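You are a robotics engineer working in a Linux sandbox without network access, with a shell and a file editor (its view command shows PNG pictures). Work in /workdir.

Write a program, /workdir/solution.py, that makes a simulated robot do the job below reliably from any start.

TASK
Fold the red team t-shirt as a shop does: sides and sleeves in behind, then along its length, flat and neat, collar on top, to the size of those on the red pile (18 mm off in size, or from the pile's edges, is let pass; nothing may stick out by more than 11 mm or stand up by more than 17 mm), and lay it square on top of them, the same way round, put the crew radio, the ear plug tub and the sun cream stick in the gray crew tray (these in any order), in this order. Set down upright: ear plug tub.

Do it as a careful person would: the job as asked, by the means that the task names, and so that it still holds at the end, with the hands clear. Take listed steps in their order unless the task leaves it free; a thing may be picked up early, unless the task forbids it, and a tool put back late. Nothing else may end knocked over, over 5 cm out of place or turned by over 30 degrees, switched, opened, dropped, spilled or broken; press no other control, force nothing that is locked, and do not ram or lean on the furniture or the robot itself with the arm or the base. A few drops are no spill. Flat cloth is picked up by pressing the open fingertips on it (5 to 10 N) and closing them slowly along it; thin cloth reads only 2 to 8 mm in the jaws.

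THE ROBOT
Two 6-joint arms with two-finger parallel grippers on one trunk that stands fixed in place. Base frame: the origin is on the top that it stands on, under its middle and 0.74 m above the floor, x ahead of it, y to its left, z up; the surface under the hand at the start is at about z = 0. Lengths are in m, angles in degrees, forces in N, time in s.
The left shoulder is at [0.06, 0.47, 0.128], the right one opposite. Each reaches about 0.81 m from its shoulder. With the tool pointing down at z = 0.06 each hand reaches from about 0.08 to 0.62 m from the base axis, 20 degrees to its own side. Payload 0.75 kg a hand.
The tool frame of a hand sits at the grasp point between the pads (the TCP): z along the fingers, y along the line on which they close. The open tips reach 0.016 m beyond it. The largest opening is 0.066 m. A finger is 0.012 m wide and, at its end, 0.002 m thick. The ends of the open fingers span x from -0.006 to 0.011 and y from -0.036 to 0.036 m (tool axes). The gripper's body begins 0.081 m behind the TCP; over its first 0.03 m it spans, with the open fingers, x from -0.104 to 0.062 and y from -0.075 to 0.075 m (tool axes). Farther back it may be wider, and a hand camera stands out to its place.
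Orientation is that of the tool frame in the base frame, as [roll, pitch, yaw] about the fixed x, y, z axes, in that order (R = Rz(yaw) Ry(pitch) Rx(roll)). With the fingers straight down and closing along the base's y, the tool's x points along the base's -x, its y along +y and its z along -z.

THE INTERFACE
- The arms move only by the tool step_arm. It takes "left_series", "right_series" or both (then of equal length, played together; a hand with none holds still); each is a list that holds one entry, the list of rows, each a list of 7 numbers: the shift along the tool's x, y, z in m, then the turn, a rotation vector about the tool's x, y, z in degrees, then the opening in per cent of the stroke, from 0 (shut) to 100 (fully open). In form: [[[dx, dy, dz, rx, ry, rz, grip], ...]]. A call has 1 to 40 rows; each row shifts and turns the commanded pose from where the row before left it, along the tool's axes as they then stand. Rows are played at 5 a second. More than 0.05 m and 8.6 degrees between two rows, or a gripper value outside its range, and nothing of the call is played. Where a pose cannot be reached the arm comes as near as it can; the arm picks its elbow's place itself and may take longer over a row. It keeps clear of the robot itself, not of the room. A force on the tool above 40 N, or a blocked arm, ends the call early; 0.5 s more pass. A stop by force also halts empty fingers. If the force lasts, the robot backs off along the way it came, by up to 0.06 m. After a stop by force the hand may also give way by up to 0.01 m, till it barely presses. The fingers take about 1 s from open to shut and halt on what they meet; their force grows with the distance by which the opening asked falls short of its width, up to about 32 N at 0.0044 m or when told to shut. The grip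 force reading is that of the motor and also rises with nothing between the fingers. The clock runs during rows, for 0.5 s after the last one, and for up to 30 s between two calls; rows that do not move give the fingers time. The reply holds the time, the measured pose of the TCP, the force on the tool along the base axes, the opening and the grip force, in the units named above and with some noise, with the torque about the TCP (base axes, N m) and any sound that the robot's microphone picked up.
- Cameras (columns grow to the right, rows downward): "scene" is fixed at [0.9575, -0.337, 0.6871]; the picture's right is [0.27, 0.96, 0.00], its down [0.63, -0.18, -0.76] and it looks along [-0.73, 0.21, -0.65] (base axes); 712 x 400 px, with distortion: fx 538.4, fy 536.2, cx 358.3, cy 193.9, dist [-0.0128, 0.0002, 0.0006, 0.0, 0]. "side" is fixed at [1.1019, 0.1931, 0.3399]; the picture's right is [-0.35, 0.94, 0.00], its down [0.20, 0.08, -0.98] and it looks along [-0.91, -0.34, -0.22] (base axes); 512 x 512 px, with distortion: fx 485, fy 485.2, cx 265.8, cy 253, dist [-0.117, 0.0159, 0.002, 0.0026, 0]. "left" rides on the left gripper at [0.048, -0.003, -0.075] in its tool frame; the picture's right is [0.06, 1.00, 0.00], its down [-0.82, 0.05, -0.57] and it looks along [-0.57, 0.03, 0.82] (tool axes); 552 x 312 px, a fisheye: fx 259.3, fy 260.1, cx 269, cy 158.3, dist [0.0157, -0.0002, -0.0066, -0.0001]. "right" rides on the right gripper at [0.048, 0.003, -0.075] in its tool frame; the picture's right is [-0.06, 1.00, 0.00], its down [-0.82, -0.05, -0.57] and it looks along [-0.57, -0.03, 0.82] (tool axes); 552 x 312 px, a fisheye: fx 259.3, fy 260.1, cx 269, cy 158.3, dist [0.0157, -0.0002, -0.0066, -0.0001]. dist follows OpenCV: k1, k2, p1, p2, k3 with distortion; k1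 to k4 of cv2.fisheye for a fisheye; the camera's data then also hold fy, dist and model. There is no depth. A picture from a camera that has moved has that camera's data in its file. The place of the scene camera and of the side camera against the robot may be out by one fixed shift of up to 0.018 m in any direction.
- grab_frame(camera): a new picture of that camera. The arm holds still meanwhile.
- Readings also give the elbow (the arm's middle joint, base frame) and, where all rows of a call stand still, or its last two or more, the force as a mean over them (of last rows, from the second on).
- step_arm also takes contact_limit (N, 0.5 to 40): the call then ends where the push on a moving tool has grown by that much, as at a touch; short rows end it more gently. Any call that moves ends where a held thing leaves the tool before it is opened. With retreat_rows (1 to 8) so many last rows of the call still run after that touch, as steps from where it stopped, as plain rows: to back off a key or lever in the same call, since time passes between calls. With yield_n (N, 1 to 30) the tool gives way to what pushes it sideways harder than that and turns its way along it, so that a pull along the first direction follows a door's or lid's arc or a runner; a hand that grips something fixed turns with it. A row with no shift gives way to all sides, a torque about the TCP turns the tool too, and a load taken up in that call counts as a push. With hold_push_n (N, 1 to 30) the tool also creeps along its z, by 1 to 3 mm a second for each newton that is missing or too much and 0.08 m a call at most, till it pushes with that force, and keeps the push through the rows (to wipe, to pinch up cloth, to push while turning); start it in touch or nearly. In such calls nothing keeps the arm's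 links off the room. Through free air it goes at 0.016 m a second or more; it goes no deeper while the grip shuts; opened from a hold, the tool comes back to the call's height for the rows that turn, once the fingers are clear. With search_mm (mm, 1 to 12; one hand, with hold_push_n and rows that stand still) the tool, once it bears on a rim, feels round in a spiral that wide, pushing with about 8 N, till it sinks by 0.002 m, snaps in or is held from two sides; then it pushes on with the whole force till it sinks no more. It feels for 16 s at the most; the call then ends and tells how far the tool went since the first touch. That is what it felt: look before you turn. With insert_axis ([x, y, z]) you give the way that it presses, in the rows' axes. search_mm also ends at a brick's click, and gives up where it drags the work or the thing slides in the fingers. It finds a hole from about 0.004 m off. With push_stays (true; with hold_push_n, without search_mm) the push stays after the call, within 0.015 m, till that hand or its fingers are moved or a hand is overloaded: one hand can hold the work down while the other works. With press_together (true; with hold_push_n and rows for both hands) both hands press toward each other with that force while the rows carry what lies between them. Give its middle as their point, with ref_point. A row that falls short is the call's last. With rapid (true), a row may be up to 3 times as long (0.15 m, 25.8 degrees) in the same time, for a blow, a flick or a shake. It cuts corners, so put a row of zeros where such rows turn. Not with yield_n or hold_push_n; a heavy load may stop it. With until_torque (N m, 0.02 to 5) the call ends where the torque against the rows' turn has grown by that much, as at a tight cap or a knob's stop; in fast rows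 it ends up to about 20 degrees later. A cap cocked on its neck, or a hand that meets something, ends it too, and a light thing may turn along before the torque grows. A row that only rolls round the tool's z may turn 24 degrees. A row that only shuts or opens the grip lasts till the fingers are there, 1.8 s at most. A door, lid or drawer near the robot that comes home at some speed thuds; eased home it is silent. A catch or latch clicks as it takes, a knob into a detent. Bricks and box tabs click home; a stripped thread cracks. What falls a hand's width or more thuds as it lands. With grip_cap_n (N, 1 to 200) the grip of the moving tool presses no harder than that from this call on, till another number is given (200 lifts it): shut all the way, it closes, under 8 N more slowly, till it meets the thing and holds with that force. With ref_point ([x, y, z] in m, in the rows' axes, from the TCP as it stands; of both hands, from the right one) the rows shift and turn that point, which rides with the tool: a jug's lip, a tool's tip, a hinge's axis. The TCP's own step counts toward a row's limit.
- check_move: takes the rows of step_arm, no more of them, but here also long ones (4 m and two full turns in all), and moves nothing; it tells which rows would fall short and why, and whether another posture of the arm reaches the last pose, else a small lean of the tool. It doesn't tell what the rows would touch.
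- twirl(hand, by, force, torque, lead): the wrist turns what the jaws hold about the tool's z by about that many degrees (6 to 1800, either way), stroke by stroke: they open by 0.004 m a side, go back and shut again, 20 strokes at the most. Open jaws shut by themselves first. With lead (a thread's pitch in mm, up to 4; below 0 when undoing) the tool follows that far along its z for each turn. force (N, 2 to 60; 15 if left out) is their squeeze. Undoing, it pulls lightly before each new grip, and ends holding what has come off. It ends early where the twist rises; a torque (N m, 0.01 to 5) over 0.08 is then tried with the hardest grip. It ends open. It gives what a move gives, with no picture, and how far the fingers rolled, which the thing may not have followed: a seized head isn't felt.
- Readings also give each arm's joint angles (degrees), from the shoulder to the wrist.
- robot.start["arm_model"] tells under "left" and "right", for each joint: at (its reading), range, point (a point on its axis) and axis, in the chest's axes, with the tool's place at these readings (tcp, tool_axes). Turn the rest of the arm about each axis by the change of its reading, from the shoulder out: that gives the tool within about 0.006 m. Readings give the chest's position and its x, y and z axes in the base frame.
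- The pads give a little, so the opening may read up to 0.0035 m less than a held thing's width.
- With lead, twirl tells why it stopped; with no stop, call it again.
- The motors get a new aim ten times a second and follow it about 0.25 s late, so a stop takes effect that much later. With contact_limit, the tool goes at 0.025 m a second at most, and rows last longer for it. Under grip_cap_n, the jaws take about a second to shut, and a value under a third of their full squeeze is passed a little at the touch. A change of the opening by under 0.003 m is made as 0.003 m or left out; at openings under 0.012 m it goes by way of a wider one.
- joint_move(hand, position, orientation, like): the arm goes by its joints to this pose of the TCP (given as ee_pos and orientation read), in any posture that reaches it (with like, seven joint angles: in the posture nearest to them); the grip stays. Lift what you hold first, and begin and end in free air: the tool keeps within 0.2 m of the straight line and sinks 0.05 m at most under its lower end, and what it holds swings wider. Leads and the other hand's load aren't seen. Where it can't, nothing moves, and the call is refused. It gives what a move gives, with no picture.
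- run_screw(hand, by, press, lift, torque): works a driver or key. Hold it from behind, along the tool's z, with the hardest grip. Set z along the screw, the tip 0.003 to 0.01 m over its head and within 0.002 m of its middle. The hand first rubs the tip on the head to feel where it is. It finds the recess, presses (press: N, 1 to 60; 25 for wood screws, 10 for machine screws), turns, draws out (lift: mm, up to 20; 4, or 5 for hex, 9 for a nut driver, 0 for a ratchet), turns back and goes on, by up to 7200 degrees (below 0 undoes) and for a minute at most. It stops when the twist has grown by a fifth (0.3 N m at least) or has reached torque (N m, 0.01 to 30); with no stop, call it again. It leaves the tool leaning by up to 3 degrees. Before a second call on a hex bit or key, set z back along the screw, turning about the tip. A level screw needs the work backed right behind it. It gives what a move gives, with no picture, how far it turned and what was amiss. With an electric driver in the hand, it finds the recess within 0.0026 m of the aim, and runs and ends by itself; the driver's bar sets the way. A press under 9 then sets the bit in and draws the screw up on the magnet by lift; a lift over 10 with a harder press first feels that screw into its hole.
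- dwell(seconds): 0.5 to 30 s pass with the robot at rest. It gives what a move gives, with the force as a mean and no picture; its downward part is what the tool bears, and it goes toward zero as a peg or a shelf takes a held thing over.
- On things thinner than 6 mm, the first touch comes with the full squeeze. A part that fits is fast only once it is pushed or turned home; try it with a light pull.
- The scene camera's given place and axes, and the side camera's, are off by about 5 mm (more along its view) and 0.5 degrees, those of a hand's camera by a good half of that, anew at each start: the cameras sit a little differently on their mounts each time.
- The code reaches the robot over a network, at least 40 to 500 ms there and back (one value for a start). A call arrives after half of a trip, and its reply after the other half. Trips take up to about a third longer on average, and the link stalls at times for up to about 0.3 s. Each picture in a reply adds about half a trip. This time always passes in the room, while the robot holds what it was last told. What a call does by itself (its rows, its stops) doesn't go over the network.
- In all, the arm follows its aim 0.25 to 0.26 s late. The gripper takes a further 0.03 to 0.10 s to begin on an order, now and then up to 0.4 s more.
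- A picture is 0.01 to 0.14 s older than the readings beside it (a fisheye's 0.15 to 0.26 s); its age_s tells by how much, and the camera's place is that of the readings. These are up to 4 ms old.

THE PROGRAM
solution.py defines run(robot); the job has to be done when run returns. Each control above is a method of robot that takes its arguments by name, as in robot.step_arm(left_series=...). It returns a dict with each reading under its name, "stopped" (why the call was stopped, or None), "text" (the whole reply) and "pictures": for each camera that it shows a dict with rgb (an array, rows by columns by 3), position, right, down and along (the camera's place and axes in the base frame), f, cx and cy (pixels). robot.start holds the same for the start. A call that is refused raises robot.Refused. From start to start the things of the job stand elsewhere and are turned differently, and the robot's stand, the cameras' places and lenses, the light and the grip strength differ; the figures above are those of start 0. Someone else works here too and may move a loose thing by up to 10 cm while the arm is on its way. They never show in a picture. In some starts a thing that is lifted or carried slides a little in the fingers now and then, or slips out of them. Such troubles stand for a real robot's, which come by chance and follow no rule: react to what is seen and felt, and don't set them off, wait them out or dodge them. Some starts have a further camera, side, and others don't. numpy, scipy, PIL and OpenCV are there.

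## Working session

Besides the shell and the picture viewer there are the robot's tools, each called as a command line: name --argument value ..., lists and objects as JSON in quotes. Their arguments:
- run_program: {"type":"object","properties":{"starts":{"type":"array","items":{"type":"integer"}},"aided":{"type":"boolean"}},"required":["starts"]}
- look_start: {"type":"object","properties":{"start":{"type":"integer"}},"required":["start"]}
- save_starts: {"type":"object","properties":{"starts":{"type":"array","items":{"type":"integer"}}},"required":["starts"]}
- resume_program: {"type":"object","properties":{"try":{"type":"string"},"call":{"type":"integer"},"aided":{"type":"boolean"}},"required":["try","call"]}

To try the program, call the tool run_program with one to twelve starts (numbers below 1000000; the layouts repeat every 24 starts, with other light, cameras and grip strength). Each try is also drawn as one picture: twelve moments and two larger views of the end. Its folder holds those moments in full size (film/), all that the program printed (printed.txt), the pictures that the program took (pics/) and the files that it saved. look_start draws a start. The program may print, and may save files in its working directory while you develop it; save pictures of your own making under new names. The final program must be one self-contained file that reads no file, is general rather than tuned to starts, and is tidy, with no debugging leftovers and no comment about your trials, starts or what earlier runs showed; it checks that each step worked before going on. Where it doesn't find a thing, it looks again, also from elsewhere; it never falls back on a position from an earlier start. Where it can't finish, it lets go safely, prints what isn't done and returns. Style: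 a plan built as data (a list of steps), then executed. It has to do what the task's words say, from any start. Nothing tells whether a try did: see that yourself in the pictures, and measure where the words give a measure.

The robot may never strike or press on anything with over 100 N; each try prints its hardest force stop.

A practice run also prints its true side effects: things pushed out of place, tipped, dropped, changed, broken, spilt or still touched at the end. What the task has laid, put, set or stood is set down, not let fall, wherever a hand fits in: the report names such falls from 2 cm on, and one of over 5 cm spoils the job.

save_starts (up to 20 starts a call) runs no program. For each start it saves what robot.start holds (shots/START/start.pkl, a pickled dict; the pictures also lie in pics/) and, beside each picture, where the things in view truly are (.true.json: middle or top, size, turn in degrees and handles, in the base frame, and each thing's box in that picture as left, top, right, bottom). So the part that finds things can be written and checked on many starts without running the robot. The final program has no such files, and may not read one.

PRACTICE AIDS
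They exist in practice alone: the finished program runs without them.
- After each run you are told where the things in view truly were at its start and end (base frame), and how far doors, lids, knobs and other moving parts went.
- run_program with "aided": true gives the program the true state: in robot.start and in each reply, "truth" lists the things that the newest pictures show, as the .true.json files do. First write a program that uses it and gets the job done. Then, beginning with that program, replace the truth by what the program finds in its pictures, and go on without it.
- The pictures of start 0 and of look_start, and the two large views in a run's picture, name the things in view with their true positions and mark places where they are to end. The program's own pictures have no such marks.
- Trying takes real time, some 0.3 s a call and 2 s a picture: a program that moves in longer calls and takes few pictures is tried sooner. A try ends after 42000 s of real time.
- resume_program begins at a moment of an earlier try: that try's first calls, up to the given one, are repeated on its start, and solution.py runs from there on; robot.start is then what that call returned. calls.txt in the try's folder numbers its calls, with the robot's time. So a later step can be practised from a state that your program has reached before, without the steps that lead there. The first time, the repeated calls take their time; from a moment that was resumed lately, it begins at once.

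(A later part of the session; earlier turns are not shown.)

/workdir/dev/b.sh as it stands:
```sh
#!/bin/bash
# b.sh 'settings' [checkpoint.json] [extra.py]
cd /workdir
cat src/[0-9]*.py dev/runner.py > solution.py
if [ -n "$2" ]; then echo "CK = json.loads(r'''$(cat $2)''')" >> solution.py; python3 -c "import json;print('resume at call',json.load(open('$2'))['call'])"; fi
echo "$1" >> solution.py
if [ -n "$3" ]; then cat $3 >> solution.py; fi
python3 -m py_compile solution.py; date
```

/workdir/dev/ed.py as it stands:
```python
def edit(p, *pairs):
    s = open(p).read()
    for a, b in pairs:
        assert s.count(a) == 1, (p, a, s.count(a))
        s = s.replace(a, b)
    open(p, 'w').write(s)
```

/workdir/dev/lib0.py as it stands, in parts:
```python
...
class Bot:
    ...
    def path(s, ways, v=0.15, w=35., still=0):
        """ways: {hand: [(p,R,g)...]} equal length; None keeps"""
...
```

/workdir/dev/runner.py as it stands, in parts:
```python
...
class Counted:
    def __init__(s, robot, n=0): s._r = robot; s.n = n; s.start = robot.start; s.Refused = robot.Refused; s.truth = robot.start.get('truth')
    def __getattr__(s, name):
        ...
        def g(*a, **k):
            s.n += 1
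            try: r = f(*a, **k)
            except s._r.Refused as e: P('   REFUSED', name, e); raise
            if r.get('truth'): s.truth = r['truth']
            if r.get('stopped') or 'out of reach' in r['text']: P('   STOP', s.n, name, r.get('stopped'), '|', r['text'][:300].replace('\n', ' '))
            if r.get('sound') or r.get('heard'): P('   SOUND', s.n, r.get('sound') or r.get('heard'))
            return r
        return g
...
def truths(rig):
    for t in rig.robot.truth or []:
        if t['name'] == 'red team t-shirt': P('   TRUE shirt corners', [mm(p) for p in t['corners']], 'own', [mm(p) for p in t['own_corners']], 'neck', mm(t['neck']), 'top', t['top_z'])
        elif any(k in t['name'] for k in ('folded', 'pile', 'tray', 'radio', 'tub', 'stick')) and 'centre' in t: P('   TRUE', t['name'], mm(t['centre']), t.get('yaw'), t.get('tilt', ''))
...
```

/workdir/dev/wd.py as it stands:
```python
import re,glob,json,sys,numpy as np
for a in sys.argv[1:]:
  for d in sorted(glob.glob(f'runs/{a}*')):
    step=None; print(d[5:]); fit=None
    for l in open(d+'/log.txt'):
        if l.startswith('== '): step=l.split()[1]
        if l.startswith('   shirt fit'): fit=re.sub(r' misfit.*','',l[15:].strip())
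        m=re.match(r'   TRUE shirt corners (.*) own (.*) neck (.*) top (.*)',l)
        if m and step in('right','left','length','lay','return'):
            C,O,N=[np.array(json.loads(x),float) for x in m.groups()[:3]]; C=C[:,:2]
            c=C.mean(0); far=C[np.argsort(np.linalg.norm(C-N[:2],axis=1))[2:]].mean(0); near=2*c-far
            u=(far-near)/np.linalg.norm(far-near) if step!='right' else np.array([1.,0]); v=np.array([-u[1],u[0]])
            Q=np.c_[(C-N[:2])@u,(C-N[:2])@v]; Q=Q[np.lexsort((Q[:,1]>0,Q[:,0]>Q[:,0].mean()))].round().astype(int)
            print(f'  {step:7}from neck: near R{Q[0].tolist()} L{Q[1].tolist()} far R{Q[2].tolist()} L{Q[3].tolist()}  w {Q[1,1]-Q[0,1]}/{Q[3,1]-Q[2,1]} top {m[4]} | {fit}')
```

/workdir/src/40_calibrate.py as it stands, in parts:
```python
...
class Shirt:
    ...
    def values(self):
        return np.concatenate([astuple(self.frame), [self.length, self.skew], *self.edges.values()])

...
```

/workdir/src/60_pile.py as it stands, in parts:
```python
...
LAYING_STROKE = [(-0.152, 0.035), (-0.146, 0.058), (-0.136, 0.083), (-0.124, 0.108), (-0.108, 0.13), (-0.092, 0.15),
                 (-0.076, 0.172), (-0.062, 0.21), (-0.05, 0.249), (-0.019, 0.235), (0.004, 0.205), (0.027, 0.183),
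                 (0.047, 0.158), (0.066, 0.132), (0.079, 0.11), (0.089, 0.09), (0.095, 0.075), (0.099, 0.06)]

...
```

```bash
cd /workdir; python3 dev/tl.py 069_start145 069_start147 069_start155 069_start160 069_start166 069_start165; python3 dev/wd.py 069 | cut -c1-250
```

```text
069_start145
  right  from neck: near R[15, -98] L[91, 276] far R[475, -96] L[479, 183]  w 374/279 top 0.02 | (76,-16,-0.2) len 505 skew -5 -1:[98, 95, 96]
  left   from neck: near R[11, -98] L[9, 101] far R[475, -98] L[470, 101]  w 199/199 top 0.023 | (84,45,-0.3) len 494 skew -4 -1:[100, 99, 100] 1:[103, 93, 103]
  length from neck: near R[5, -94] L[13, 100] far R[225, -91] L[221, 97]  w 194/188 top 0.046 | (99,47,-1.4) len 240 skew -1 -1:[101, 101, 96] 1:[98, 106, 93]
  lay    from neck: near R[0, -78] L[0, 128] far R[235, -68] L[222, 118]  w 206/186 top 0.069 | (350,31,0.6) len 242 skew 3 -1:[105, 99, 86] 1:[106, 96, 87]
  return from neck: near R[1, -79] L[0, 128] far R[234, -69] L[221, 118]  w 207/187 top 0.069 | (231,485,4.4) len 244 skew -1 -1:[110, 97, 92] 1:[107, 102, 90]
069_start147
  right  from neck: near R[11, -93] L[92, 276] far R[475, -98] L[479, 184]  w 369/282 top 0.02 | (81,-12,-0.0) len 505 skew -4 -1:[97, 96, 97]
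  left   from neck: near R[7, -94] L[9, 105] far R[475, -97] L[467, 108]  w 199/205 top 0.023 | (88,44,0.1) len 492 skew -2 -1:[103, 101, 102] 1:[104, 99, 103]
  length from neck: near R[6, -93] L[8, 99] far R[227, -95] L[225, 102]  w 192/197 top 0.043 | (100,50,-1.9) len 245 skew -3 -1:[98, 111, 98] 1:[99, 110, 99]
  lay    from neck: near R[13, -96] L[8, 127] far R[232, -83] L[231, 114]  w 223/197 top 0.072 | (352,38,0.1) len 243 skew -1 -1:[110, 108, 91] 1:[116, 97, 97]
  return from neck: near R[10, -98] L[9, 126] far R[231, -85] L[231, 113]  w 224/198 top 0.07 | (281,473,-0.1) len 248 skew -3 -1:[109, 101, 99] 1:[108, 103, 97]
069_start148
  right  from neck: near R[11, -90] L[93, 276] far R[474, -99] L[480, 182]  w 366/281 top 0.022 | (75,-13,-0.0) len 504 skew -3 -1:[96, 90, 94]
  left   from neck: near R[13, -97] L[9, 111] far R[477, -101] L[467, 115]  w 208/216 top 0.022 | (82,46,-0.1) len 493 skew -1 -1:[104, 101, 106] 1:[104, 102, 105]
  length from neck: near R[10, -97] L[16, 110] far R[231, -93] L[228, 106]  w 207/199 top 0.039 | (92,51,-1.5) len 243 skew 1 -1:[100, 108, 99] 1:[99, 112, 97]
  lay    from neck: near R[-6, -98] L[9, 114] far R[227, -93] L[228, 109]  w 212/202 top 0.074 | (345,47,-3.2) len 242 skew 3 -1:[119, 108, 93] 1:[121, 103, 95]
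  return from neck: near R[-7, -98] L[11, 118] far R[225, -91] L[226, 111]  w 216/202 top 0.07 | (259,503,-7.0) len 241 skew 6 -1:[112, 104, 99] 1:[110, 108, 97]
069_start151
  right  from neck: near R[7, -85] L[88, 277] far R[472, -79] L[477, 188]  w 362/267 top 0.021 | (71,-25,0.8) len 503 skew -2 -1:[101, 87, 82]
  left   from neck: near R[4, -85] L[10, 98] far R[474, -93] L[467, 106]  w 183/199 top 0.022 | (75,36,1.5) len 494 skew 0 -1:[100, 97, 99] 1:[100, 97, 99]
  length from neck: near R[10, -93] L[13, 97] far R[228, -93] L[224, 98]  w 190/191 top 0.045 | (86,41,-0.1) len 243 skew -2 -1:[95, 107, 93] 1:[96, 105, 94]
  lay    from neck: near R[2, -91] L[-2, 118] far R[227, -83] L[224, 110]  w 209/193 top 0.069 | (354,35,2.4) len 242 skew 3 -1:[113, 103, 89] 1:[115, 98, 91]
  return from neck: near R[2, -92] L[-2, 118] far R[227, -84] L[223, 110]  w 210/194 top 0.07 | (258,428,22.1) len 243 skew 4 -1:[117, 98, 94] 1:[114, 104, 91]
069_start155
  right  from neck: near R[13, -93] L[88, 276] far R[473, -91] L[476, 189]  w 369/280 top 0.02 | (79,-19,0.7) len 504 skew -4 -1:[94, 94, 95]
  left   from neck: near R[9, -91] L[12, 112] far R[474, -91] L[467, 111]  w 203/202 top 0.023 | (87,42,0.7) len 493 skew -3 -1:[99, 99, 96] 1:[102, 93, 99]
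  length from neck: near R[8, -92] L[15, 112] far R[232, -78] L[220, 98]  w 204/176 top 0.048 | (100,53,-3.4) len 240 skew -5 -1:[99, 102, 94] 1:[101, 98, 96]
  lay    from neck: near R[-1, -88] L[-6, 121] far R[226, -77] L[218, 110]  w 209/187 top 0.074 | (351,33,-0.4) len 247 skew 1 -1:[107, 101, 86] 1:[112, 91, 91]
  return from neck: near R[1, -87] L[-7, 121] far R[228, -76] L[222, 109]  w 208/185 top 0.072 | (287,482,5.7) len 244 skew -2 -1:[107, 94, 93] 1:[104, 99, 90]
069_start156
  right  from neck: near R[15, -93] L[88, 277] far R[479, -90] L[477, 190]  w 370/280 top 0.021 | (69,-17,0.4) len 506 skew -5 -1:[95, 94, 95]
  left   from neck: near R[9, -101] L[14, 107] far R[476, -97] L[467, 102]  w 208/199 top 0.022 | (78,48,-0.2) len 494 skew -6 -1:[103, 101, 97] 1:[106, 95, 100]
  length from neck: near R[8, -93] L[13, 105] far R[231, -94] L[230, 107]  w 198/201 top 0.04 | (82,47,-0.9) len 248 skew -2 -1:[99, 105, 98] 1:[100, 103, 99]
  lay    from neck: near R[2, -84] L[9, 123] far R[233, -76] L[229, 114]  w 207/190 top 0.075 | (339,42,-1.0) len 242 skew 3 -1:[112, 102, 91] 1:[113, 101, 92]
  return from neck: near R[3, -85] L[7, 122] far R[228, -79] L[226, 117]  w 207/196 top 0.075 | (266,455,0.9) len 246 skew 3 -1:[109, 99, 93] 1:[108, 101, 92]
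069_start160
  right  from neck: near R[16, -98] L[93, 276] far R[476, -97] L[480, 182]  w 374/279 top 0.02 | (76,-9,-0.7) len 505 skew -6 -1:[99, 95, 94]
  left   from neck: near R[14, -95] L[11, 112] far R[477, -96] L[469, 113]  w 207/209 top 0.022 | (82,53,-1.4) len 493 skew -6 -1:[102, 101, 103] 1:[103, 98, 105]
  length from neck: near R[6, -91] L[14, 112] far R[226, -89] L[219, 110]  w 203/199 top 0.041 | (96,54,-2.7) len 241 skew -1 -1:[98, 112, 95] 1:[101, 105, 99]
  lay    from neck: near R[1, -90] L[1, 116] far R[228, -82] L[225, 109]  w 206/191 top 0.068 | (351,36,-0.7) len 240 skew 1 -1:[109, 105, 90] 1:[112, 98, 94]
  return from neck: near R[0, -89] L[1, 119] far R[226, -84] L[218, 114]  w 208/198 top 0.068 | (251,518,-15.5) len 240 skew 2 -1:[112, 105, 95] 1:[112, 105, 95]
069_start161
  right  from neck: near R[14, -97] L[92, 276] far R[478, -96] L[480, 182]  w 373/278 top 0.02 | (80,-13,0.4) len 504 skew -4 -1:[96, 94, 94]
  left   from neck: near R[12, -99] L[11, 98] far R[477, -103] L[469, 102]  w 197/205 top 0.024 | (85,52,0.1) len 495 skew -1 -1:[99, 96, 102] 1:[99, 96, 102]
  length from neck: near R[2, -92] L[19, 98] far R[230, -92] L[225, 98]  w 190/190 top 0.045 | (95,54,-1.2) len 243 skew 2 -1:[93, 106, 95] 1:[91, 110, 93]
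  lay    from neck: near R[-10, -108] L[-6, 109] far R[215, -97] L[217, 98]  w 217/195 top 0.077 | (352,49,-0.2) len 248 skew 3 -1:[110, 107, 92] 1:[113, 100, 95]
  return from neck: near R[-9, -110] L[-4, 108] far R[215, -98] L[218, 97]  w 218/195 top 0.077 | (223,473,19.0) len 246 skew -3 -1:[109, 104, 89] 1:[109, 102, 90]
069_start164
  right  from neck: near R[12, -93] L[89, 277] far R[478, -92] L[477, 189]  w 370/281 top 0.018 | (76,-14,0.6) len 505 skew -5 -1:[97, 95, 96]
  left   from neck: near R[11, -103] L[15, 104] far R[476, -100] L[469, 100]  w 207/200 top 0.023 | (83,50,0.0) len 494 skew -4 -1:[101, 102, 97] 1:[105, 93, 102]
  length from neck: near R[7, -94] L[15, 102] far R[231, -92] L[230, 99]  w 196/191 top 0.04 | (90,41,2.0) len 246 skew 2 -1:[101, 97, 98] 1:[95, 109, 92]
  lay    from neck: near R[3, -90] L[1, 119] far R[231, -82] L[223, 111]  w 209/193 top 0.076 | (352,37,7.9) len 243 skew 1 -1:[112, 105, 90] 1:[117, 96, 94]
  return from neck: near R[4, -91] L[0, 119] far R[229, -84] L[222, 112]  w 210/196 top 0.076 | (217,470,29.0) len 245 skew -2 -1:[105, 98, 91] 1:[104, 99, 91]
069_start165
  right  from neck: near R[12, -97] L[92, 275] far R[475, -99] L[480, 181]  w 372/280 top 0.023 | (80,-16,-0.5) len 504 skew -1 -1:[97, 95, 94]
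  left   from neck: near R[12, -101] L[8, 97] far R[476, -105] L[469, 102]  w 198/207 top 0.022 | (87,47,-1.0) len 489 skew -5 -1:[102, 98, 105] 1:[101, 101, 103]
  length from neck: near R[10, -100] L[12, 99] far R[229, -99] L[226, 99]  w 199/198 top 0.044 | (98,48,-2.7) len 243 skew -3 -1:[96, 113, 100] 1:[101, 102, 105]
  lay    from neck: near R[6, -116] L[0, 97] far R[225, -109] L[234, 90]  w 213/199 top 0.073 | (345,38,-3.0) len 241 skew -3 -1:[114, 101, 92] 1:[115, 99, 93]
  return from neck: near R[7, -116] L[-1, 98] far R[223, -109] L[233, 91]  w 214/200 top 0.073 | (296,447,13.5) len 246 skew -1 -1:[109, 103, 98] 1:[109, 103, 98]
069_start166
  right  from neck: near R[15, -95] L[89, 277] far R[477, -91] L[478, 188]  w 372/279 top 0.02 | (72,-13,0.7) len 505 skew -5 -1:[95, 96, 97]
  left   from neck: near R[14, -108] L[9, 102] far R[476, -107] L[469, 100]  w 210/207 top 0.022 | (78,46,0.1) len 494 skew -6 -1:[106, 103, 103] 1:[109, 97, 105]
  length from neck: near R[7, -102] L[16, 104] far R[230, -99] L[222, 101]  w 206/200 top 0.04 | (89,50,-2.0) len 243 skew -3 -1:[103, 110, 98] 1:[105, 105, 100]
  lay    from neck: near R[-10, -90] L[-6, 127] far R[222, -82] L[219, 119]  w 217/201 top 0.074 | (373,49,-4.0) len 242 skew -2 -1:[107, 110, 92] 1:[112, 100, 97]
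  return from neck: near R[-10, -85] L[-6, 132] far R[223, -77] L[218, 124]  w 217/201 top 0.074 | (257,459,10.3) len 247 skew -5 -1:[102, 109, 93] 1:[106, 101, 97]
069_start167
  right  from neck: near R[14, -98] L[93, 275] far R[474, -100] L[480, 181]  w 373/281 top 0.02 | (73,-12,-0.2) len 505 skew -5 -1:[97, 95, 97]
  left   from neck: near R[12, -101] L[9, 97] far R[475, -106] L[470, 103]  w 198/209 top 0.022 | (79,48,-0.5) len 493 skew -3 -1:[103, 101, 104] 1:[103, 100, 104]
  length from neck: near R[13, -100] L[11, 98] far R[233, -95] L[225, 93]  w 198/188 top 0.04 | (88,52,-2.5) len 245 skew -1 -1:[99, 107, 94] 1:[98, 108, 94]
  lay    from neck: near R[8, -112] L[11, 120] far R[229, -91] L[218, 98]  w 232/189 top 0.069 | (357,44,-2.8) len 239 skew 3 -1:[115, 108, 85] 1:[117, 105, 87]
  return from neck: near R[8, -113] L[13, 118] far R[228, -93] L[219, 98]  w 231/191 top 0.069 | (277,488,12.2) len 244 skew -1 -1:[118, 101, 92] 1:[116, 104, 91]
```

View /workdir/view/a.png

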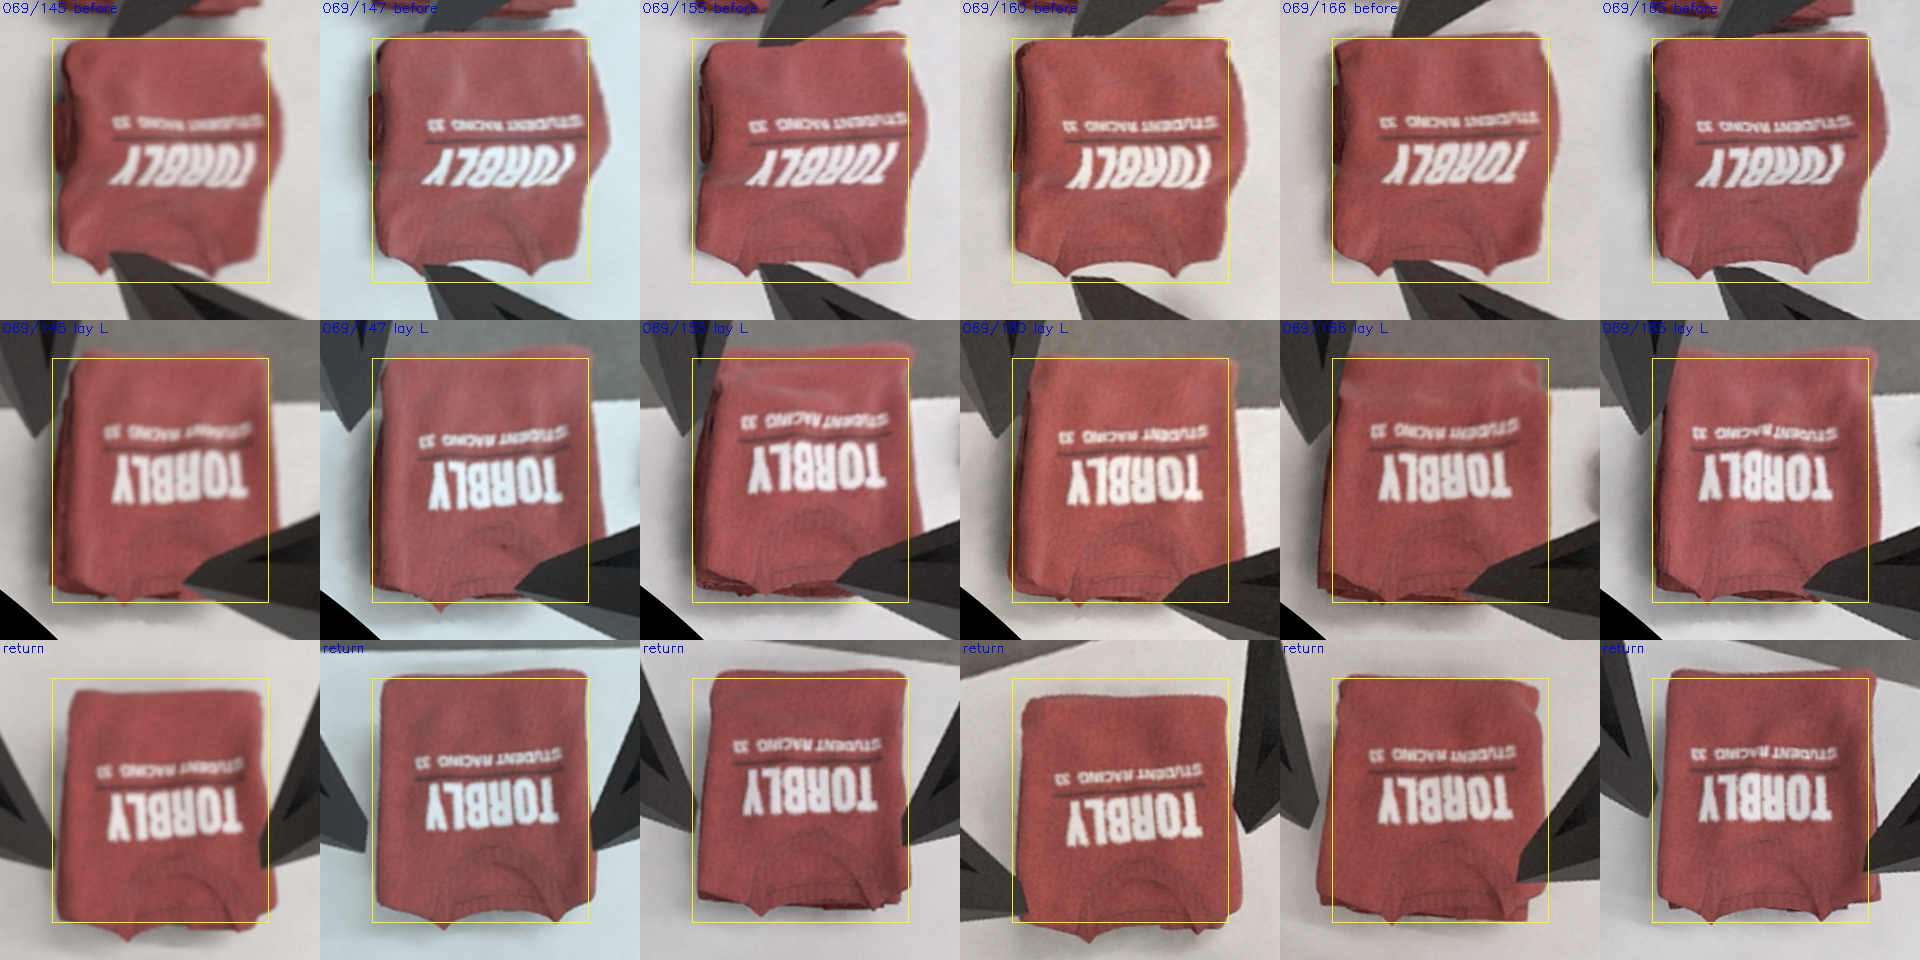

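```bash
cd /workdir; python3 - <<'E'
import sys; sys.path.insert(0,'dev')
from ed import edit
edit('src/60_pile.py',("""(-0.076, 0.172), (-0.062, 0.21), (-0.05, 0.249), (-0.019, 0.235), (0.004, 0.205), (0.027, 0.183),
                 (0.047, 0.158), (0.066, 0.132), (0.079, 0.11), (0.089, 0.09), (0.095, 0.075), (0.099, 0.06)]""",
"""(-0.076, 0.172), (-0.062, 0.212), (-0.048, 0.252), (-0.014, 0.242), (0.01, 0.209), (0.032, 0.184),
                 (0.053, 0.158), (0.071, 0.133), (0.085, 0.11), (0.095, 0.09), (0.102, 0.075), (0.106, 0.06)]"""))
edit('dev/runner.py',("s.truth = robot.start.get('truth')","s.truth = robot.start.get('truth'); s.merged = {}"),
("            if r.get('truth'): s.truth = r['truth']\n","            if r.get('truth'):\n                s.truth = r['truth']\n                if r.get('pictures'): s.merged.update({(t['name'], 'folded' in t['name'] and t['centre'][2] > 0.02): t for t in r['truth'] if 'centre' in t})\n"),
("for t in rig.robot.truth or []:","for t in rig.robot.merged.values():"))
E
dev/b.sh "STOP='lay'; SIDES=()"
```

```text
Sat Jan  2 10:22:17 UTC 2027
```

run_program --starts '[145,148,156,160,167,161,166,155,170,173,177,181]' --aided true

```text
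start 145: the program ran to its end; ended at 265 s after 147 calls; force stops 0; side effects: te pile was pushed out of place; picture: runs/070_start145/film.png
truly, at the start (base frame, m): red team t-shirt middle [0.321, 0.05, 0.002], its own corners (two of the hem, then the upper outer ends) [[0.581, -0.132, 0.002], [0.581, 0.232, 0.003], [0.194, 0.324, 0.003], [0.194, -0.224, 0.003]], the middle of its top edge [0.097, 0.05, 0.002], 100% lying open; crew radio middle [0.417, -0.208, 0.015], turned 77.0 degrees; gray crew tray top [0.335, -0.35, 0.004], turned 90.0 degrees; ear plug tub middle [0.501, -0.335, 0.023], turned 73.0 degrees; sun cream stick middle [0.539, -0.415, 0.035], turned 76.0 degrees; folded team t-shirt middle [0.359, 0.49, 0.031], turned 91.0 degrees; folded team t-shirt middle [0.362, 0.486, 0.01], turned 89.0 degrees; gray crew tray middle [0.335, -0.35, 0.015], turned 90.0 degrees
truly, at the end (base frame, m): red team t-shirt middle [0.502, 0.044, 0.052], its own corners (two of the hem, then the upper outer ends) [[0.383, 0.02, 0.052], [0.386, 0.081, 0.051], [0.451, -0.011, 0.055], [0.464, 0.1, 0.051]], the middle of its top edge [0.383, 0.036, 0.053], 27% lying open; crew radio middle [0.417, -0.208, 0.015], turned 77.0 degrees; gray crew tray top [0.335, -0.35, 0.004], turned 90.0 degrees; ear plug tub middle [0.501, -0.335, 0.023], turned 73.0 degrees; sun cream stick middle [0.539, -0.415, 0.035], turned 76.0 degrees; gray crew tray middle [0.335, -0.35, 0.015], turned 90.0 degrees
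== end t=264 real=975 call=147

start 148: the program ran to its end; ended at 247 s after 147 calls; force stops 0; side effects: te pile was pushed out of place; picture: runs/070_start148/film.png
truly, at the start (base frame, m): red team t-shirt middle [0.321, 0.05, 0.002], its own corners (two of the hem, then the upper outer ends) [[0.581, -0.132, 0.002], [0.581, 0.232, 0.003], [0.194, 0.324, 0.003], [0.194, -0.224, 0.003]], the middle of its top edge [0.097, 0.05, 0.002], 100% lying open; crew radio middle [0.504, -0.226, 0.015], turned 84.0 degrees; gray crew tray top [0.335, -0.35, 0.004], turned 90.0 degrees; ear plug tub middle [0.504, -0.359, 0.023], turned 110.0 degrees; sun cream stick middle [0.48, -0.448, 0.035], turned 98.0 degrees; folded team t-shirt middle [0.397, 0.485, 0.031], turned 78.0 degrees; folded team t-shirt middle [0.399, 0.486, 0.01], turned 75.0 degrees; gray crew tray middle [0.335, -0.35, 0.015], turned 90.0 degrees
truly, at the end (base frame, m): red team t-shirt middle [0.51, 0.04, 0.052], its own corners (two of the hem, then the upper outer ends) [[0.382, -0.008, 0.049], [0.392, 0.078, 0.051], [0.461, -0.005, 0.055], [0.468, 0.08, 0.05]], the middle of its top edge [0.395, 0.033, 0.049], 28% lying open; crew radio middle [0.504, -0.226, 0.015], turned 84.0 degrees; gray crew tray top [0.335, -0.35, 0.004], turned 90.0 degrees; ear plug tub middle [0.504, -0.359, 0.023], turned 110.0 degrees; sun cream stick middle [0.48, -0.448, 0.035], turned 98.0 degrees; gray crew tray middle [0.335, -0.35, 0.015], turned 90.0 degrees
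== end t=247 real=959 call=147

start 156: the program ran to its end; ended at 270 s after 155 calls; force stops 0; side effects: te pile was pushed out of place; picture: runs/070_start156/film.png
truly, at the start (base frame, m): red team t-shirt middle [0.321, 0.05, 0.002], its own corners (two of the hem, then the upper outer ends) [[0.581, -0.132, 0.002], [0.581, 0.232, 0.003], [0.194, 0.324, 0.003], [0.194, -0.224, 0.003]], the middle of its top edge [0.097, 0.05, 0.002], 100% lying open; crew radio middle [0.506, -0.24, 0.015], turned 97.0 degrees; gray crew tray top [0.335, -0.35, 0.004], turned 90.0 degrees; ear plug tub middle [0.471, -0.339, 0.023], turned 81.0 degrees; sun cream stick middle [0.522, -0.433, 0.035], turned 108.0 degrees; folded team t-shirt middle [0.402, 0.454, 0.031], turned 88.0 degrees; folded team t-shirt middle [0.404, 0.453, 0.01], turned 85.0 degrees; gray crew tray middle [0.335, -0.35, 0.015], turned 90.0 degrees
truly, at the end (base frame, m): red team t-shirt middle [0.527, 0.038, 0.052], its own corners (two of the hem, then the upper outer ends) [[0.407, -0.026, 0.05], [0.409, 0.087, 0.051], [0.468, -0.001, 0.052], [0.499, 0.079, 0.05]], the middle of its top edge [0.409, 0.038, 0.048], 29% lying open; crew radio middle [0.506, -0.24, 0.015], turned 97.0 degrees; gray crew tray top [0.335, -0.35, 0.004], turned 90.0 degrees; ear plug tub middle [0.471, -0.339, 0.023], turned 81.0 degrees; sun cream stick middle [0.522, -0.433, 0.035], turned 108.0 degrees; gray crew tray middle [0.335, -0.35, 0.015], turned 90.0 degrees
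   STOP 84 step_arm stopped in row 8 (left hand): the held thing left the tool; the commanded pose is now the measured one | time_s: 126.2 left_ee_pos: [0.3372, 0.124, 0.0214] left_orientation: [176.9, 34.0, 86.9] left_ft_force: [-0.5, 0.6, 2.9] left_wrist_torque: [0.03, -0.15, 0.04] left_width: 0.0192 left_grip_force: 2.0 left_joint angles: [40.7, 17.1, 0.0, 117.4, 51.8, 31.4, -93.4] left_elbow: [0.17, 0.3751, 0.397] rig
== end t=270 real=1023 call=155

start 160: the program ran to its end; ended at 238 s after 147 calls; force stops 0; side effects: te pile was pushed out of place; picture: runs/070_start160/film.png
truly, at the start (base frame, m): red team t-shirt middle [0.321, 0.05, 0.002], its own corners (two of the hem, then the upper outer ends) [[0.581, -0.132, 0.002], [0.581, 0.232, 0.003], [0.194, 0.324, 0.003], [0.194, -0.224, 0.003]], the middle of its top edge [0.097, 0.05, 0.002], 100% lying open; crew radio middle [0.372, -0.196, 0.015], turned 69.0 degrees; gray crew tray top [0.335, -0.35, 0.004], turned 90.0 degrees; ear plug tub middle [0.492, -0.316, 0.023], turned 80.0 degrees; sun cream stick middle [0.476, -0.453, 0.035], turned 111.0 degrees; gray crew tray middle [0.335, -0.35, 0.015], turned 90.0 degrees
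truly, at the end (base frame, m): red team t-shirt middle [0.495, 0.035, 0.051], its own corners (two of the hem, then the upper outer ends) [[0.368, -0.002, 0.04], [0.377, 0.098, 0.046], [0.442, -0.014, 0.055], [0.47, 0.084, 0.05]], the middle of its top edge [0.379, 0.024, 0.046], 28% lying open; crew radio middle [0.372, -0.196, 0.015], turned 69.0 degrees; gray crew tray top [0.335, -0.35, 0.004], turned 90.0 degrees; ear plug tub middle [0.492, -0.316, 0.023], turned 80.0 degrees; sun cream stick middle [0.476, -0.453, 0.035], turned 111.0 degrees; gray crew tray middle [0.335, -0.35, 0.015], turned 90.0 degrees
== end t=238 real=930 call=147

start 167: the program ran to its end; ended at 259 s after 161 calls; force stops 0; side effects: te pile was pushed out of place; picture: runs/070_start167/film.png
truly, at the start (base frame, m): red team t-shirt middle [0.371, 0.1, 0.002], its own corners (two of the hem, then the upper outer ends) [[0.631, -0.082, 0.002], [0.631, 0.282, 0.003], [0.244, 0.374, 0.003], [0.244, -0.174, 0.003]], the middle of its top edge [0.147, 0.1, 0.002], 100% lying open; crew radio middle [0.563, -0.211, 0.015], turned 76.0 degrees; gray crew tray top [0.385, -0.3, 0.004], turned 90.0 degrees; ear plug tub middle [0.532, -0.333, 0.023], turned 113.0 degrees; sun cream stick middle [0.547, -0.407, 0.035], turned 64.0 degrees; gray crew tray middle [0.385, -0.3, 0.015], turned 90.0 degrees
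truly, at the end (base frame, m): red team t-shirt middle [0.516, 0.05, 0.051], its own corners (two of the hem, then the upper outer ends) [[0.388, 0.002, 0.046], [0.408, 0.114, 0.05], [0.464, 0.009, 0.054], [0.482, 0.092, 0.047]], the middle of its top edge [0.393, 0.053, 0.047], 30% lying open; crew radio middle [0.563, -0.211, 0.015], turned 76.0 degrees; gray crew tray top [0.385, -0.3, 0.004], turned 90.0 degrees; ear plug tub middle [0.532, -0.333, 0.023], turned 113.0 degrees; sun cream stick middle [0.547, -0.407, 0.035], turned 64.0 degrees; gray crew tray middle [0.385, -0.3, 0.015], turned 90.0 degrees
   STOP 147 step_arm stopped in row 7 (right hand): the held thing left the tool; the commanded pose is now the measured one | time_s: 236.0 left_ee_pos: [0.3217, 0.1246, 0.0237] left_orientation: [177.0, 33.5, 87.1] left_ft_force: [-0.1, -0.4, 3.0] left_wrist_torque: [0.05, -0.01, 0.04] left_width: 0.0177 left_grip_force: 2.8 left_joint angles: [42.5, 15.1, 0.0, 119.8, 51.3, 30.0, -91.6] left_elbow: [0.16, 0.3778, 0.402] r
== end t=259 real=989 call=161

start 161: the program ran to its end; ended at 290 s after 147 calls; force stops 0; side effects: te pile was pushed out of place; picture: runs/070_start161/film.png
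truly, at the start (base frame, m): red team t-shirt middle [0.321, 0.05, 0.002], its own corners (two of the hem, then the upper outer ends) [[0.581, -0.132, 0.002], [0.581, 0.232, 0.003], [0.194, 0.324, 0.003], [0.194, -0.224, 0.003]], the middle of its top edge [0.097, 0.05, 0.002], 100% lying open; crew radio middle [0.422, -0.208, 0.015], turned 80.0 degrees; gray crew tray top [0.335, -0.35, 0.004], turned 90.0 degrees; ear plug tub middle [0.53, -0.242, 0.023], turned 66.0 degrees; sun cream stick middle [0.476, -0.404, 0.035], turned 100.0 degrees; folded team t-shirt middle [0.35, 0.502, 0.031], turned 109.0 degrees; folded team t-shirt middle [0.352, 0.493, 0.01], turned 106.0 degrees; gray crew tray middle [0.335, -0.35, 0.015], turned 90.0 degrees
truly, at the end (base frame, m): red team t-shirt middle [0.522, 0.023, 0.052], its own corners (two of the hem, then the upper outer ends) [[0.401, -0.037, 0.05], [0.399, 0.057, 0.051], [0.469, -0.029, 0.055], [0.482, 0.061, 0.051]], the middle of its top edge [0.407, 0.014, 0.049], 27% lying open; crew radio middle [0.422, -0.208, 0.015], turned 80.0 degrees; gray crew tray top [0.335, -0.35, 0.004], turned 90.0 degrees; ear plug tub middle [0.53, -0.242, 0.023], turned 66.0 degrees; sun cream stick middle [0.476, -0.404, 0.035], turned 100.0 degrees; gray crew tray middle [0.335, -0.35, 0.015], turned 90.0 degrees
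== end t=289 real=988 call=147

start 166: the program ran to its end; ended at 310 s after 158 calls; force stops 0; side effects: te pile was pushed out of place; picture: runs/070_start166/film.png
truly, at the start (base frame, m): red team t-shirt middle [0.371, 0.05, 0.002], its own corners (two of the hem, then the upper outer ends) [[0.631, -0.132, 0.002], [0.631, 0.232, 0.003], [0.244, 0.324, 0.003], [0.244, -0.224, 0.003]], the middle of its top edge [0.147, 0.05, 0.002], 100% lying open; crew radio middle [0.521, -0.218, 0.015], turned 91.0 degrees; gray crew tray top [0.385, -0.35, 0.004], turned 90.0 degrees; ear plug tub middle [0.531, -0.315, 0.023], turned 84.0 degrees; sun cream stick middle [0.542, -0.429, 0.035], turned 81.0 degrees; folded team t-shirt middle [0.382, 0.471, 0.031], turned 103.0 degrees; folded team t-shirt middle [0.383, 0.462, 0.01], turned 100.0 degrees; gray crew tray middle [0.385, -0.35, 0.015], turned 90.0 degrees
truly, at the end (base frame, m): red team t-shirt middle [0.527, 0.043, 0.052], its own corners (two of the hem, then the upper outer ends) [[0.403, 0.0, 0.05], [0.412, 0.092, 0.051], [0.469, 0.003, 0.056], [0.513, 0.073, 0.046]], the middle of its top edge [0.406, 0.037, 0.048], 28% lying open; crew radio middle [0.521, -0.218, 0.015], turned 91.0 degrees; gray crew tray top [0.385, -0.35, 0.004], turned 90.0 degrees; ear plug tub middle [0.531, -0.315, 0.023], turned 84.0 degrees; sun cream stick middle [0.542, -0.429, 0.035], turned 81.0 degrees; gray crew tray middle [0.385, -0.35, 0.015], turned 90.0 degrees
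== end t=309 real=1004 call=158

start 155: the program ran to its end; ended at 267 s after 150 calls; force stops 0; side effects: te pile was pushed out of place; picture: runs/070_start155/film.png
truly, at the start (base frame, m): red team t-shirt middle [0.321, 0.1, 0.002], its own corners (two of the hem, then the upper outer ends) [[0.581, -0.082, 0.002], [0.581, 0.282, 0.003], [0.194, 0.374, 0.003], [0.194, -0.174, 0.003]], the middle of its top edge [0.097, 0.1, 0.002], 100% lying open; crew radio middle [0.523, -0.219, 0.015], turned 91.0 degrees; gray crew tray top [0.335, -0.3, 0.004], turned 90.0 degrees; ear plug tub middle [0.53, -0.288, 0.023], turned 92.0 degrees; sun cream stick middle [0.504, -0.351, 0.035], turned 94.0 degrees; folded team t-shirt middle [0.417, 0.494, 0.031], turned 96.0 degrees; folded team t-shirt middle [0.416, 0.487, 0.01], turned 93.0 degrees; gray crew tray middle [0.335, -0.3, 0.015], turned 90.0 degrees
truly, at the end (base frame, m): red team t-shirt middle [0.501, 0.04, 0.051], its own corners (two of the hem, then the upper outer ends) [[0.375, 0.005, 0.046], [0.382, 0.093, 0.052], [0.444, -0.004, 0.055], [0.473, 0.093, 0.051]], the middle of its top edge [0.388, 0.02, 0.049], 29% lying open; crew radio middle [0.523, -0.219, 0.015], turned 91.0 degrees; gray crew tray top [0.335, -0.3, 0.004], turned 90.0 degrees; ear plug tub middle [0.53, -0.288, 0.023], turned 92.0 degrees; sun cream stick middle [0.504, -0.351, 0.035], turned 94.0 degrees; gray crew tray middle [0.335, -0.3, 0.015], turned 90.0 degrees
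   STOP 84 step_arm stopped in row 9 (left hand): the held thing left the tool; the commanded pose is now the measured one | time_s: 132.8 left_ee_pos: [0.346, 0.1255, 0.0248] left_orientation: [179.3, 35.4, 88.5] left_ft_force: [-3.1, 1.6, 3.2] left_wrist_torque: [0.06, -0.22, 0.07] left_width: 0.0149 left_grip_force: 0.4 left_joint angles: [38.6, 18.1, 0.0, 115.6, 53.0, 34.7, -94.5] left_elbow: [0.177, 0.3769, 0.395] ri
== end t=266 real=1019 call=150

start 170: the program ran to its end; ended at 305 s after 142 calls; force stops 0; side effects: te pile was pushed out of place; picture: runs/070_start170/film.png
truly, at the start (base frame, m): red team t-shirt middle [0.321, 0.0, 0.002], its own corners (two of the hem, then the upper outer ends) [[0.581, -0.182, 0.002], [0.581, 0.182, 0.003], [0.194, 0.274, 0.003], [0.194, -0.274, 0.003]], the middle of its top edge [0.097, 0.0, 0.002], 100% lying open; crew radio middle [0.384, -0.236, 0.015], turned 80.0 degrees; gray crew tray top [0.335, -0.4, 0.004], turned 90.0 degrees; ear plug tub middle [0.477, -0.397, 0.023], turned 66.0 degrees; sun cream stick middle [0.53, -0.316, 0.035], turned 85.0 degrees; folded team t-shirt middle [0.406, 0.4, 0.031], turned 89.0 degrees; folded team t-shirt middle [0.409, 0.398, 0.01], turned 87.0 degrees; gray crew tray middle [0.335, -0.4, 0.015], turned 90.0 degrees
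truly, at the end (base frame, m): red team t-shirt middle [0.504, 0.011, 0.053], its own corners (two of the hem, then the upper outer ends) [[0.382, -0.038, 0.046], [0.399, 0.041, 0.054], [0.451, -0.048, 0.056], [0.464, 0.021, 0.046]], the middle of its top edge [0.382, 0.024, 0.046], 27% lying open; crew radio middle [0.384, -0.236, 0.015], turned 80.0 degrees; gray crew tray top [0.335, -0.4, 0.004], turned 90.0 degrees; ear plug tub middle [0.477, -0.397, 0.023], turned 66.0 degrees; sun cream stick middle [0.53, -0.316, 0.035], turned 85.0 degrees; gray crew tray middle [0.335, -0.4, 0.015], turned 90.0 degrees
== end t=304 real=1044 call=142

start 173: the program ran to its end; ended at 282 s after 153 calls; force stops 0; side effects: te pile was pushed out of place; picture: runs/070_start173/film.png
truly, at the start (base frame, m): red team t-shirt middle [0.321, 0.05, 0.002], its own corners (two of the hem, then the upper outer ends) [[0.581, -0.132, 0.002], [0.581, 0.232, 0.003], [0.194, 0.324, 0.003], [0.194, -0.224, 0.003]], the middle of its top edge [0.097, 0.05, 0.002], 100% lying open; crew radio middle [0.503, -0.244, 0.015], turned 109.0 degrees; gray crew tray top [0.335, -0.35, 0.004], turned 90.0 degrees; ear plug tub middle [0.556, -0.337, 0.023], turned 82.0 degrees; sun cream stick middle [0.512, -0.41, 0.035], turned 86.0 degrees; gray crew tray middle [0.335, -0.35, 0.015], turned 90.0 degrees
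truly, at the end (base frame, m): red team t-shirt middle [0.496, 0.037, 0.052], its own corners (two of the hem, then the upper outer ends) [[0.373, 0.008, 0.054], [0.379, 0.078, 0.051], [0.442, -0.005, 0.055], [0.46, 0.093, 0.051]], the middle of its top edge [0.383, 0.026, 0.052], 28% lying open; crew radio middle [0.503, -0.244, 0.015], turned 109.0 degrees; gray crew tray top [0.335, -0.35, 0.004], turned 90.0 degrees; ear plug tub middle [0.556, -0.337, 0.023], turned 82.0 degrees; sun cream stick middle [0.512, -0.41, 0.035], turned 86.0 degrees; gray crew tray middle [0.335, -0.35, 0.015], turned 90.0 degrees
   STOP 84 step_arm stopped in row 9 (left hand): the held thing left the tool; the commanded pose is now the measured one | time_s: 140.5 left_ee_pos: [0.3408, 0.1266, 0.0243] left_orientation: [178.4, 35.2, 89.8] left_ft_force: [-0.6, 0.8, 3.7] left_wrist_torque: [0.05, 0.1, -0.08] left_width: 0.0152 left_grip_force: 0.0 left_joint angles: [39.6, 16.8, 0.0, 117.7, 54.0, 31.8, -93.8] left_elbow: [0.1711, 0.3782, 0.398] r
   STOP 139 step_arm stopped in row 7 (left hand): the held thing left the tool; the commanded pose is now the measured one | time_s: 254.9 left_ee_pos: [0.3286, 0.1211, 0.028] left_orientation: [178.9, 35.6, 87.6] left_ft_force: [-0.4, 0.9, 3.1] left_wrist_torque: [0.08, -0.09, 0.02] left_width: 0.0194 left_grip_force: 0.1 left_joint angles: [40.8, 16.2, 0.0, 118.0, 54.1, 33.2, -94.5] left_elbow: [0.1671, 0.378, 0.4] righ
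== end t=281 real=1035 call=153

start 177: the program ran to its end; ended at 280 s after 159 calls; force stops 0; side effects: te pile was pushed out of place; picture: runs/070_start177/film.png
truly, at the start (base frame, m): red team t-shirt middle [0.371, 0.1, 0.002], its own corners (two of the hem, then the upper outer ends) [[0.631, -0.082, 0.002], [0.631, 0.282, 0.003], [0.244, 0.374, 0.003], [0.244, -0.174, 0.003]], the middle of its top edge [0.147, 0.1, 0.002], 100% lying open; crew radio middle [0.572, -0.193, 0.015], turned 92.0 degrees; gray crew tray top [0.385, -0.3, 0.004], turned 90.0 degrees; ear plug tub middle [0.528, -0.337, 0.023], turned 80.0 degrees; sun cream stick middle [0.548, -0.406, 0.035], turned 70.0 degrees; folded team t-shirt middle [0.359, 0.529, 0.031], turned 73.0 degrees; folded team t-shirt middle [0.36, 0.527, 0.01], turned 71.0 degrees; gray crew tray middle [0.385, -0.3, 0.015], turned 90.0 degrees
truly, at the end (base frame, m): red team t-shirt middle [0.483, 0.038, 0.052], its own corners (two of the hem, then the upper outer ends) [[0.362, -0.022, 0.05], [0.368, 0.097, 0.05], [0.438, -0.02, 0.055], [0.442, 0.077, 0.047]], the middle of its top edge [0.363, 0.031, 0.048], 29% lying open; crew radio middle [0.572, -0.193, 0.015], turned 92.0 degrees; gray crew tray top [0.385, -0.3, 0.004], turned 90.0 degrees; ear plug tub middle [0.528, -0.337, 0.023], turned 80.0 degrees; sun cream stick middle [0.548, -0.406, 0.035], turned 70.0 degrees; gray crew tray middle [0.385, -0.3, 0.015], turned 90.0 degrees
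   STOP 145 step_arm stopped in row 7 (left hand): the held thing left the tool; the commanded pose is now the measured one | time_s: 254.6 left_ee_pos: [0.312, 0.125, 0.0218] left_orientation: [-178.6, 33.1, 87.6] left_ft_force: [-2.2, 1.7, 3.0] left_wrist_torque: [-0.07, -0.09, 0.12] left_width: 0.019 left_grip_force: 0.3 left_joint angles: [42.1, 15.8, 0.0, 118.9, 50.1, 34.5, -90.3] left_elbow: [0.1631, 0.377, 0.4] righ
== end t=279 real=1058 call=159

start 181: the program ran to its end; ended at 266 s after 146 calls; force stops 0; side effects: te pile was pushed out of place; picture: runs/070_start181/film.png
truly, at the start (base frame, m): red team t-shirt middle [0.371, 0.05, 0.002], its own corners (two of the hem, then the upper outer ends) [[0.631, -0.132, 0.002], [0.631, 0.232, 0.003], [0.244, 0.324, 0.003], [0.244, -0.224, 0.003]], the middle of its top edge [0.147, 0.05, 0.002], 100% lying open; crew radio middle [0.547, -0.202, 0.015], turned 97.0 degrees; gray crew tray top [0.385, -0.35, 0.004], turned 90.0 degrees; ear plug tub middle [0.565, -0.281, 0.023], turned 67.0 degrees; sun cream stick middle [0.557, -0.417, 0.035], turned 105.0 degrees; gray crew tray middle [0.385, -0.35, 0.015], turned 90.0 degrees
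truly, at the end (base frame, m): red team t-shirt middle [0.488, 0.041, 0.052], its own corners (two of the hem, then the upper outer ends) [[0.367, -0.005, 0.044], [0.362, 0.087, 0.045], [0.439, -0.013, 0.055], [0.448, 0.08, 0.05]], the middle of its top edge [0.369, 0.038, 0.047], 28% lying open; crew radio middle [0.547, -0.202, 0.015], turned 97.0 degrees; gray crew tray top [0.385, -0.35, 0.004], turned 90.0 degrees; ear plug tub middle [0.565, -0.281, 0.023], turned 67.0 degrees; sun cream stick middle [0.557, -0.417, 0.035], turned 105.0 degrees; gray crew tray middle [0.385, -0.35, 0.015], turned 90.0 degrees
   STOP 90 step_arm stopped in row 9 (right hand): the held thing left the tool; the commanded pose is now the measured one | time_s: 152.2 left_ee_pos: [0.3366, 0.1252, 0.0251] left_orientation: [179.6, 35.7, 89.3] left_ft_force: [0.5, 0.4, 4.1] left_wrist_torque: [0.01, 0.03, -0.08] left_width: 0.0137 left_grip_force: 1.6 left_joint angles: [39.5, 17.0, 0.0, 117.5, 54.5, 33.4, -94.6] left_elbow: [0.171, 0.3779, 0.3981] r
== end t=265 real=1005 call=146
```

```bash
cd /workdir; python3 dev/sl.py 070 | cut -c1-300; grep -H "Not done\|STOP" runs/070*/log.txt | cut -c1-200
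```

```text
070/145 fit-true [3,-4] gap 21 hand0-neck 213 hem0 [177,169] | hand 106 neck [-99,-11] hem [-99,-95] z[52,51] w6.2/4.8 | slide 0 shear [1,0] neck [-99,-11] far [125,129] v [-100,101] top 0.074
070/148 fit-true [0,2] gap 33 hand0-neck 209 hem0 [179,173] | hand 104 neck [-99,-12] hem [-112,-102] z[49,51] w5.4/3.5 | slide 0 shear [-1,-4] neck [-99,-12] far [123,126] v [-106,104] top 0.086
070/155 fit-true [6,-5] gap 25 hand0-neck 214 hem0 [185,178] | hand 108 neck [-98,-23] hem [-111,-104] z[46,52] w5.0/5.6 | slide 16 shear [17,-1] neck [-114,-30] far [104,114] v [-109,105] top 0.074
070/156 fit-true [-1,-1] gap 42 hand0-neck 210 hem0 [178,176] | hand 103 neck [-90,-1] hem [-92,-90] z[50,51] w6.7/5.5 | slide 7 shear [6,-6] neck [-97,-4] far [122,131] v [-117,107] top 0.074
070/160 fit-true [2,-5] gap 22 hand0-neck 212 hem0 [177,163] | hand 106 neck [-104,-17] hem [-115,-109] z[40,46] w4.1/6.9 | slide 20 shear [22,1] neck [-124,-31] far [93,110] v [-112,104] top 0.072
070/161 fit-true [5,4] gap 34 hand0-neck 210 hem0 [179,167] | hand 109 neck [-87,-16] hem [-94,-95] z[50,51] w4.9/6.8 | slide 0 shear [-1,-3] neck [-87,-16] far [129,138] v [-117,94] top 0.077
070/166 fit-true [0,3] gap 43 hand0-neck 213 hem0 [193,181] | hand 104 neck [-96,-4] hem [-100,-89] z[50,51] w4.0/6.4 | slide 0 shear [-2,-4] neck [-96,-4] far [129,138] v [-106,114] top 0.071
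070/167 fit-true [-2,-2] gap 37 hand0-neck 205 hem0 [171,165] | hand 102 neck [-106,4] hem [-111,-91] z[46,50] w6.3/4.2 | slide 0 shear [-1,-3] neck [-106,4] far [122,135] v [-103,119] top 0.072
070/170 fit-true [3,-2] gap 16 hand0-neck 216 hem0 [183,181] | hand 107 neck [-96,5] hem [-95,-79] z[46,54] w6.8/4.7 | slide 1 shear [1,-1] neck [-97,3] far [129,129] v [-108,95] top 0.074
070/173 fit-true [-2,0] gap 14 hand0-neck 208 hem0 [177,161] | hand 103 neck [-96,-19] hem [-105,-101] z[54,51] w6.0/7.0 | slide 0 shear [0,-1] neck [-95,-21] far [125,134] v [-111,96] top 0.071
070/177 fit-true [6,-4] gap 17 hand0-neck 214 hem0 [186,161] | hand 108 neck [-104,-9] hem [-105,-99] z[50,50] w4.6/4.1 | slide 0 shear [0,-1] neck [-104,-9] far [126,128] v [-106,115] top 0.076
070/181 fit-true [7,-1] gap 28 hand0-neck 218 hem0 [182,183] | hand 110 neck [-106,0] hem [-110,-111] z[44,45] w5.2/6.3 | slide 20 shear [17,0] neck [-126,-7] far [100,112] v [-115,104] top 0.072
runs/070_start155/log.txt:   STOP 84 step_arm stopped in row 9 (left hand): the held thing left the tool; the commanded pose is now the measured one | time_s: 132.8 left_ee_pos: [0.346, 0.1255, 0.0248
runs/070_start156/log.txt:   STOP 84 step_arm stopped in row 8 (left hand): the held thing left the tool; the commanded pose is now the measured one | time_s: 126.2 left_ee_pos: [0.3372, 0.124, 0.0214
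runs/070_start167/log.txt:   STOP 147 step_arm stopped in row 7 (right hand): the held thing left the tool; the commanded pose is now the measured one | time_s: 236.0 left_ee_pos: [0.3217, 0.1246, 0.0
runs/070_start173/log.txt:   STOP 84 step_arm stopped in row 9 (left hand): the held thing left the tool; the commanded pose is now the measured one | time_s: 140.5 left_ee_pos: [0.3408, 0.1266, 0.024
runs/070_start173/log.txt:   STOP 139 step_arm stopped in row 7 (left hand): the held thing left the tool; the commanded pose is now the measured one | time_s: 254.9 left_ee_pos: [0.3286, 0.1211, 0.02
runs/070_start177/log.txt:   STOP 145 step_arm stopped in row 7 (left hand): the held thing left the tool; the commanded pose is now the measured one | time_s: 254.6 left_ee_pos: [0.312, 0.125, 0.0218
runs/070_start181/log.txt:   STOP 90 step_arm stopped in row 9 (right hand): the held thing left the tool; the commanded pose is now the measured one | time_s: 152.2 left_ee_pos: [0.3366, 0.1252, 0.02
```

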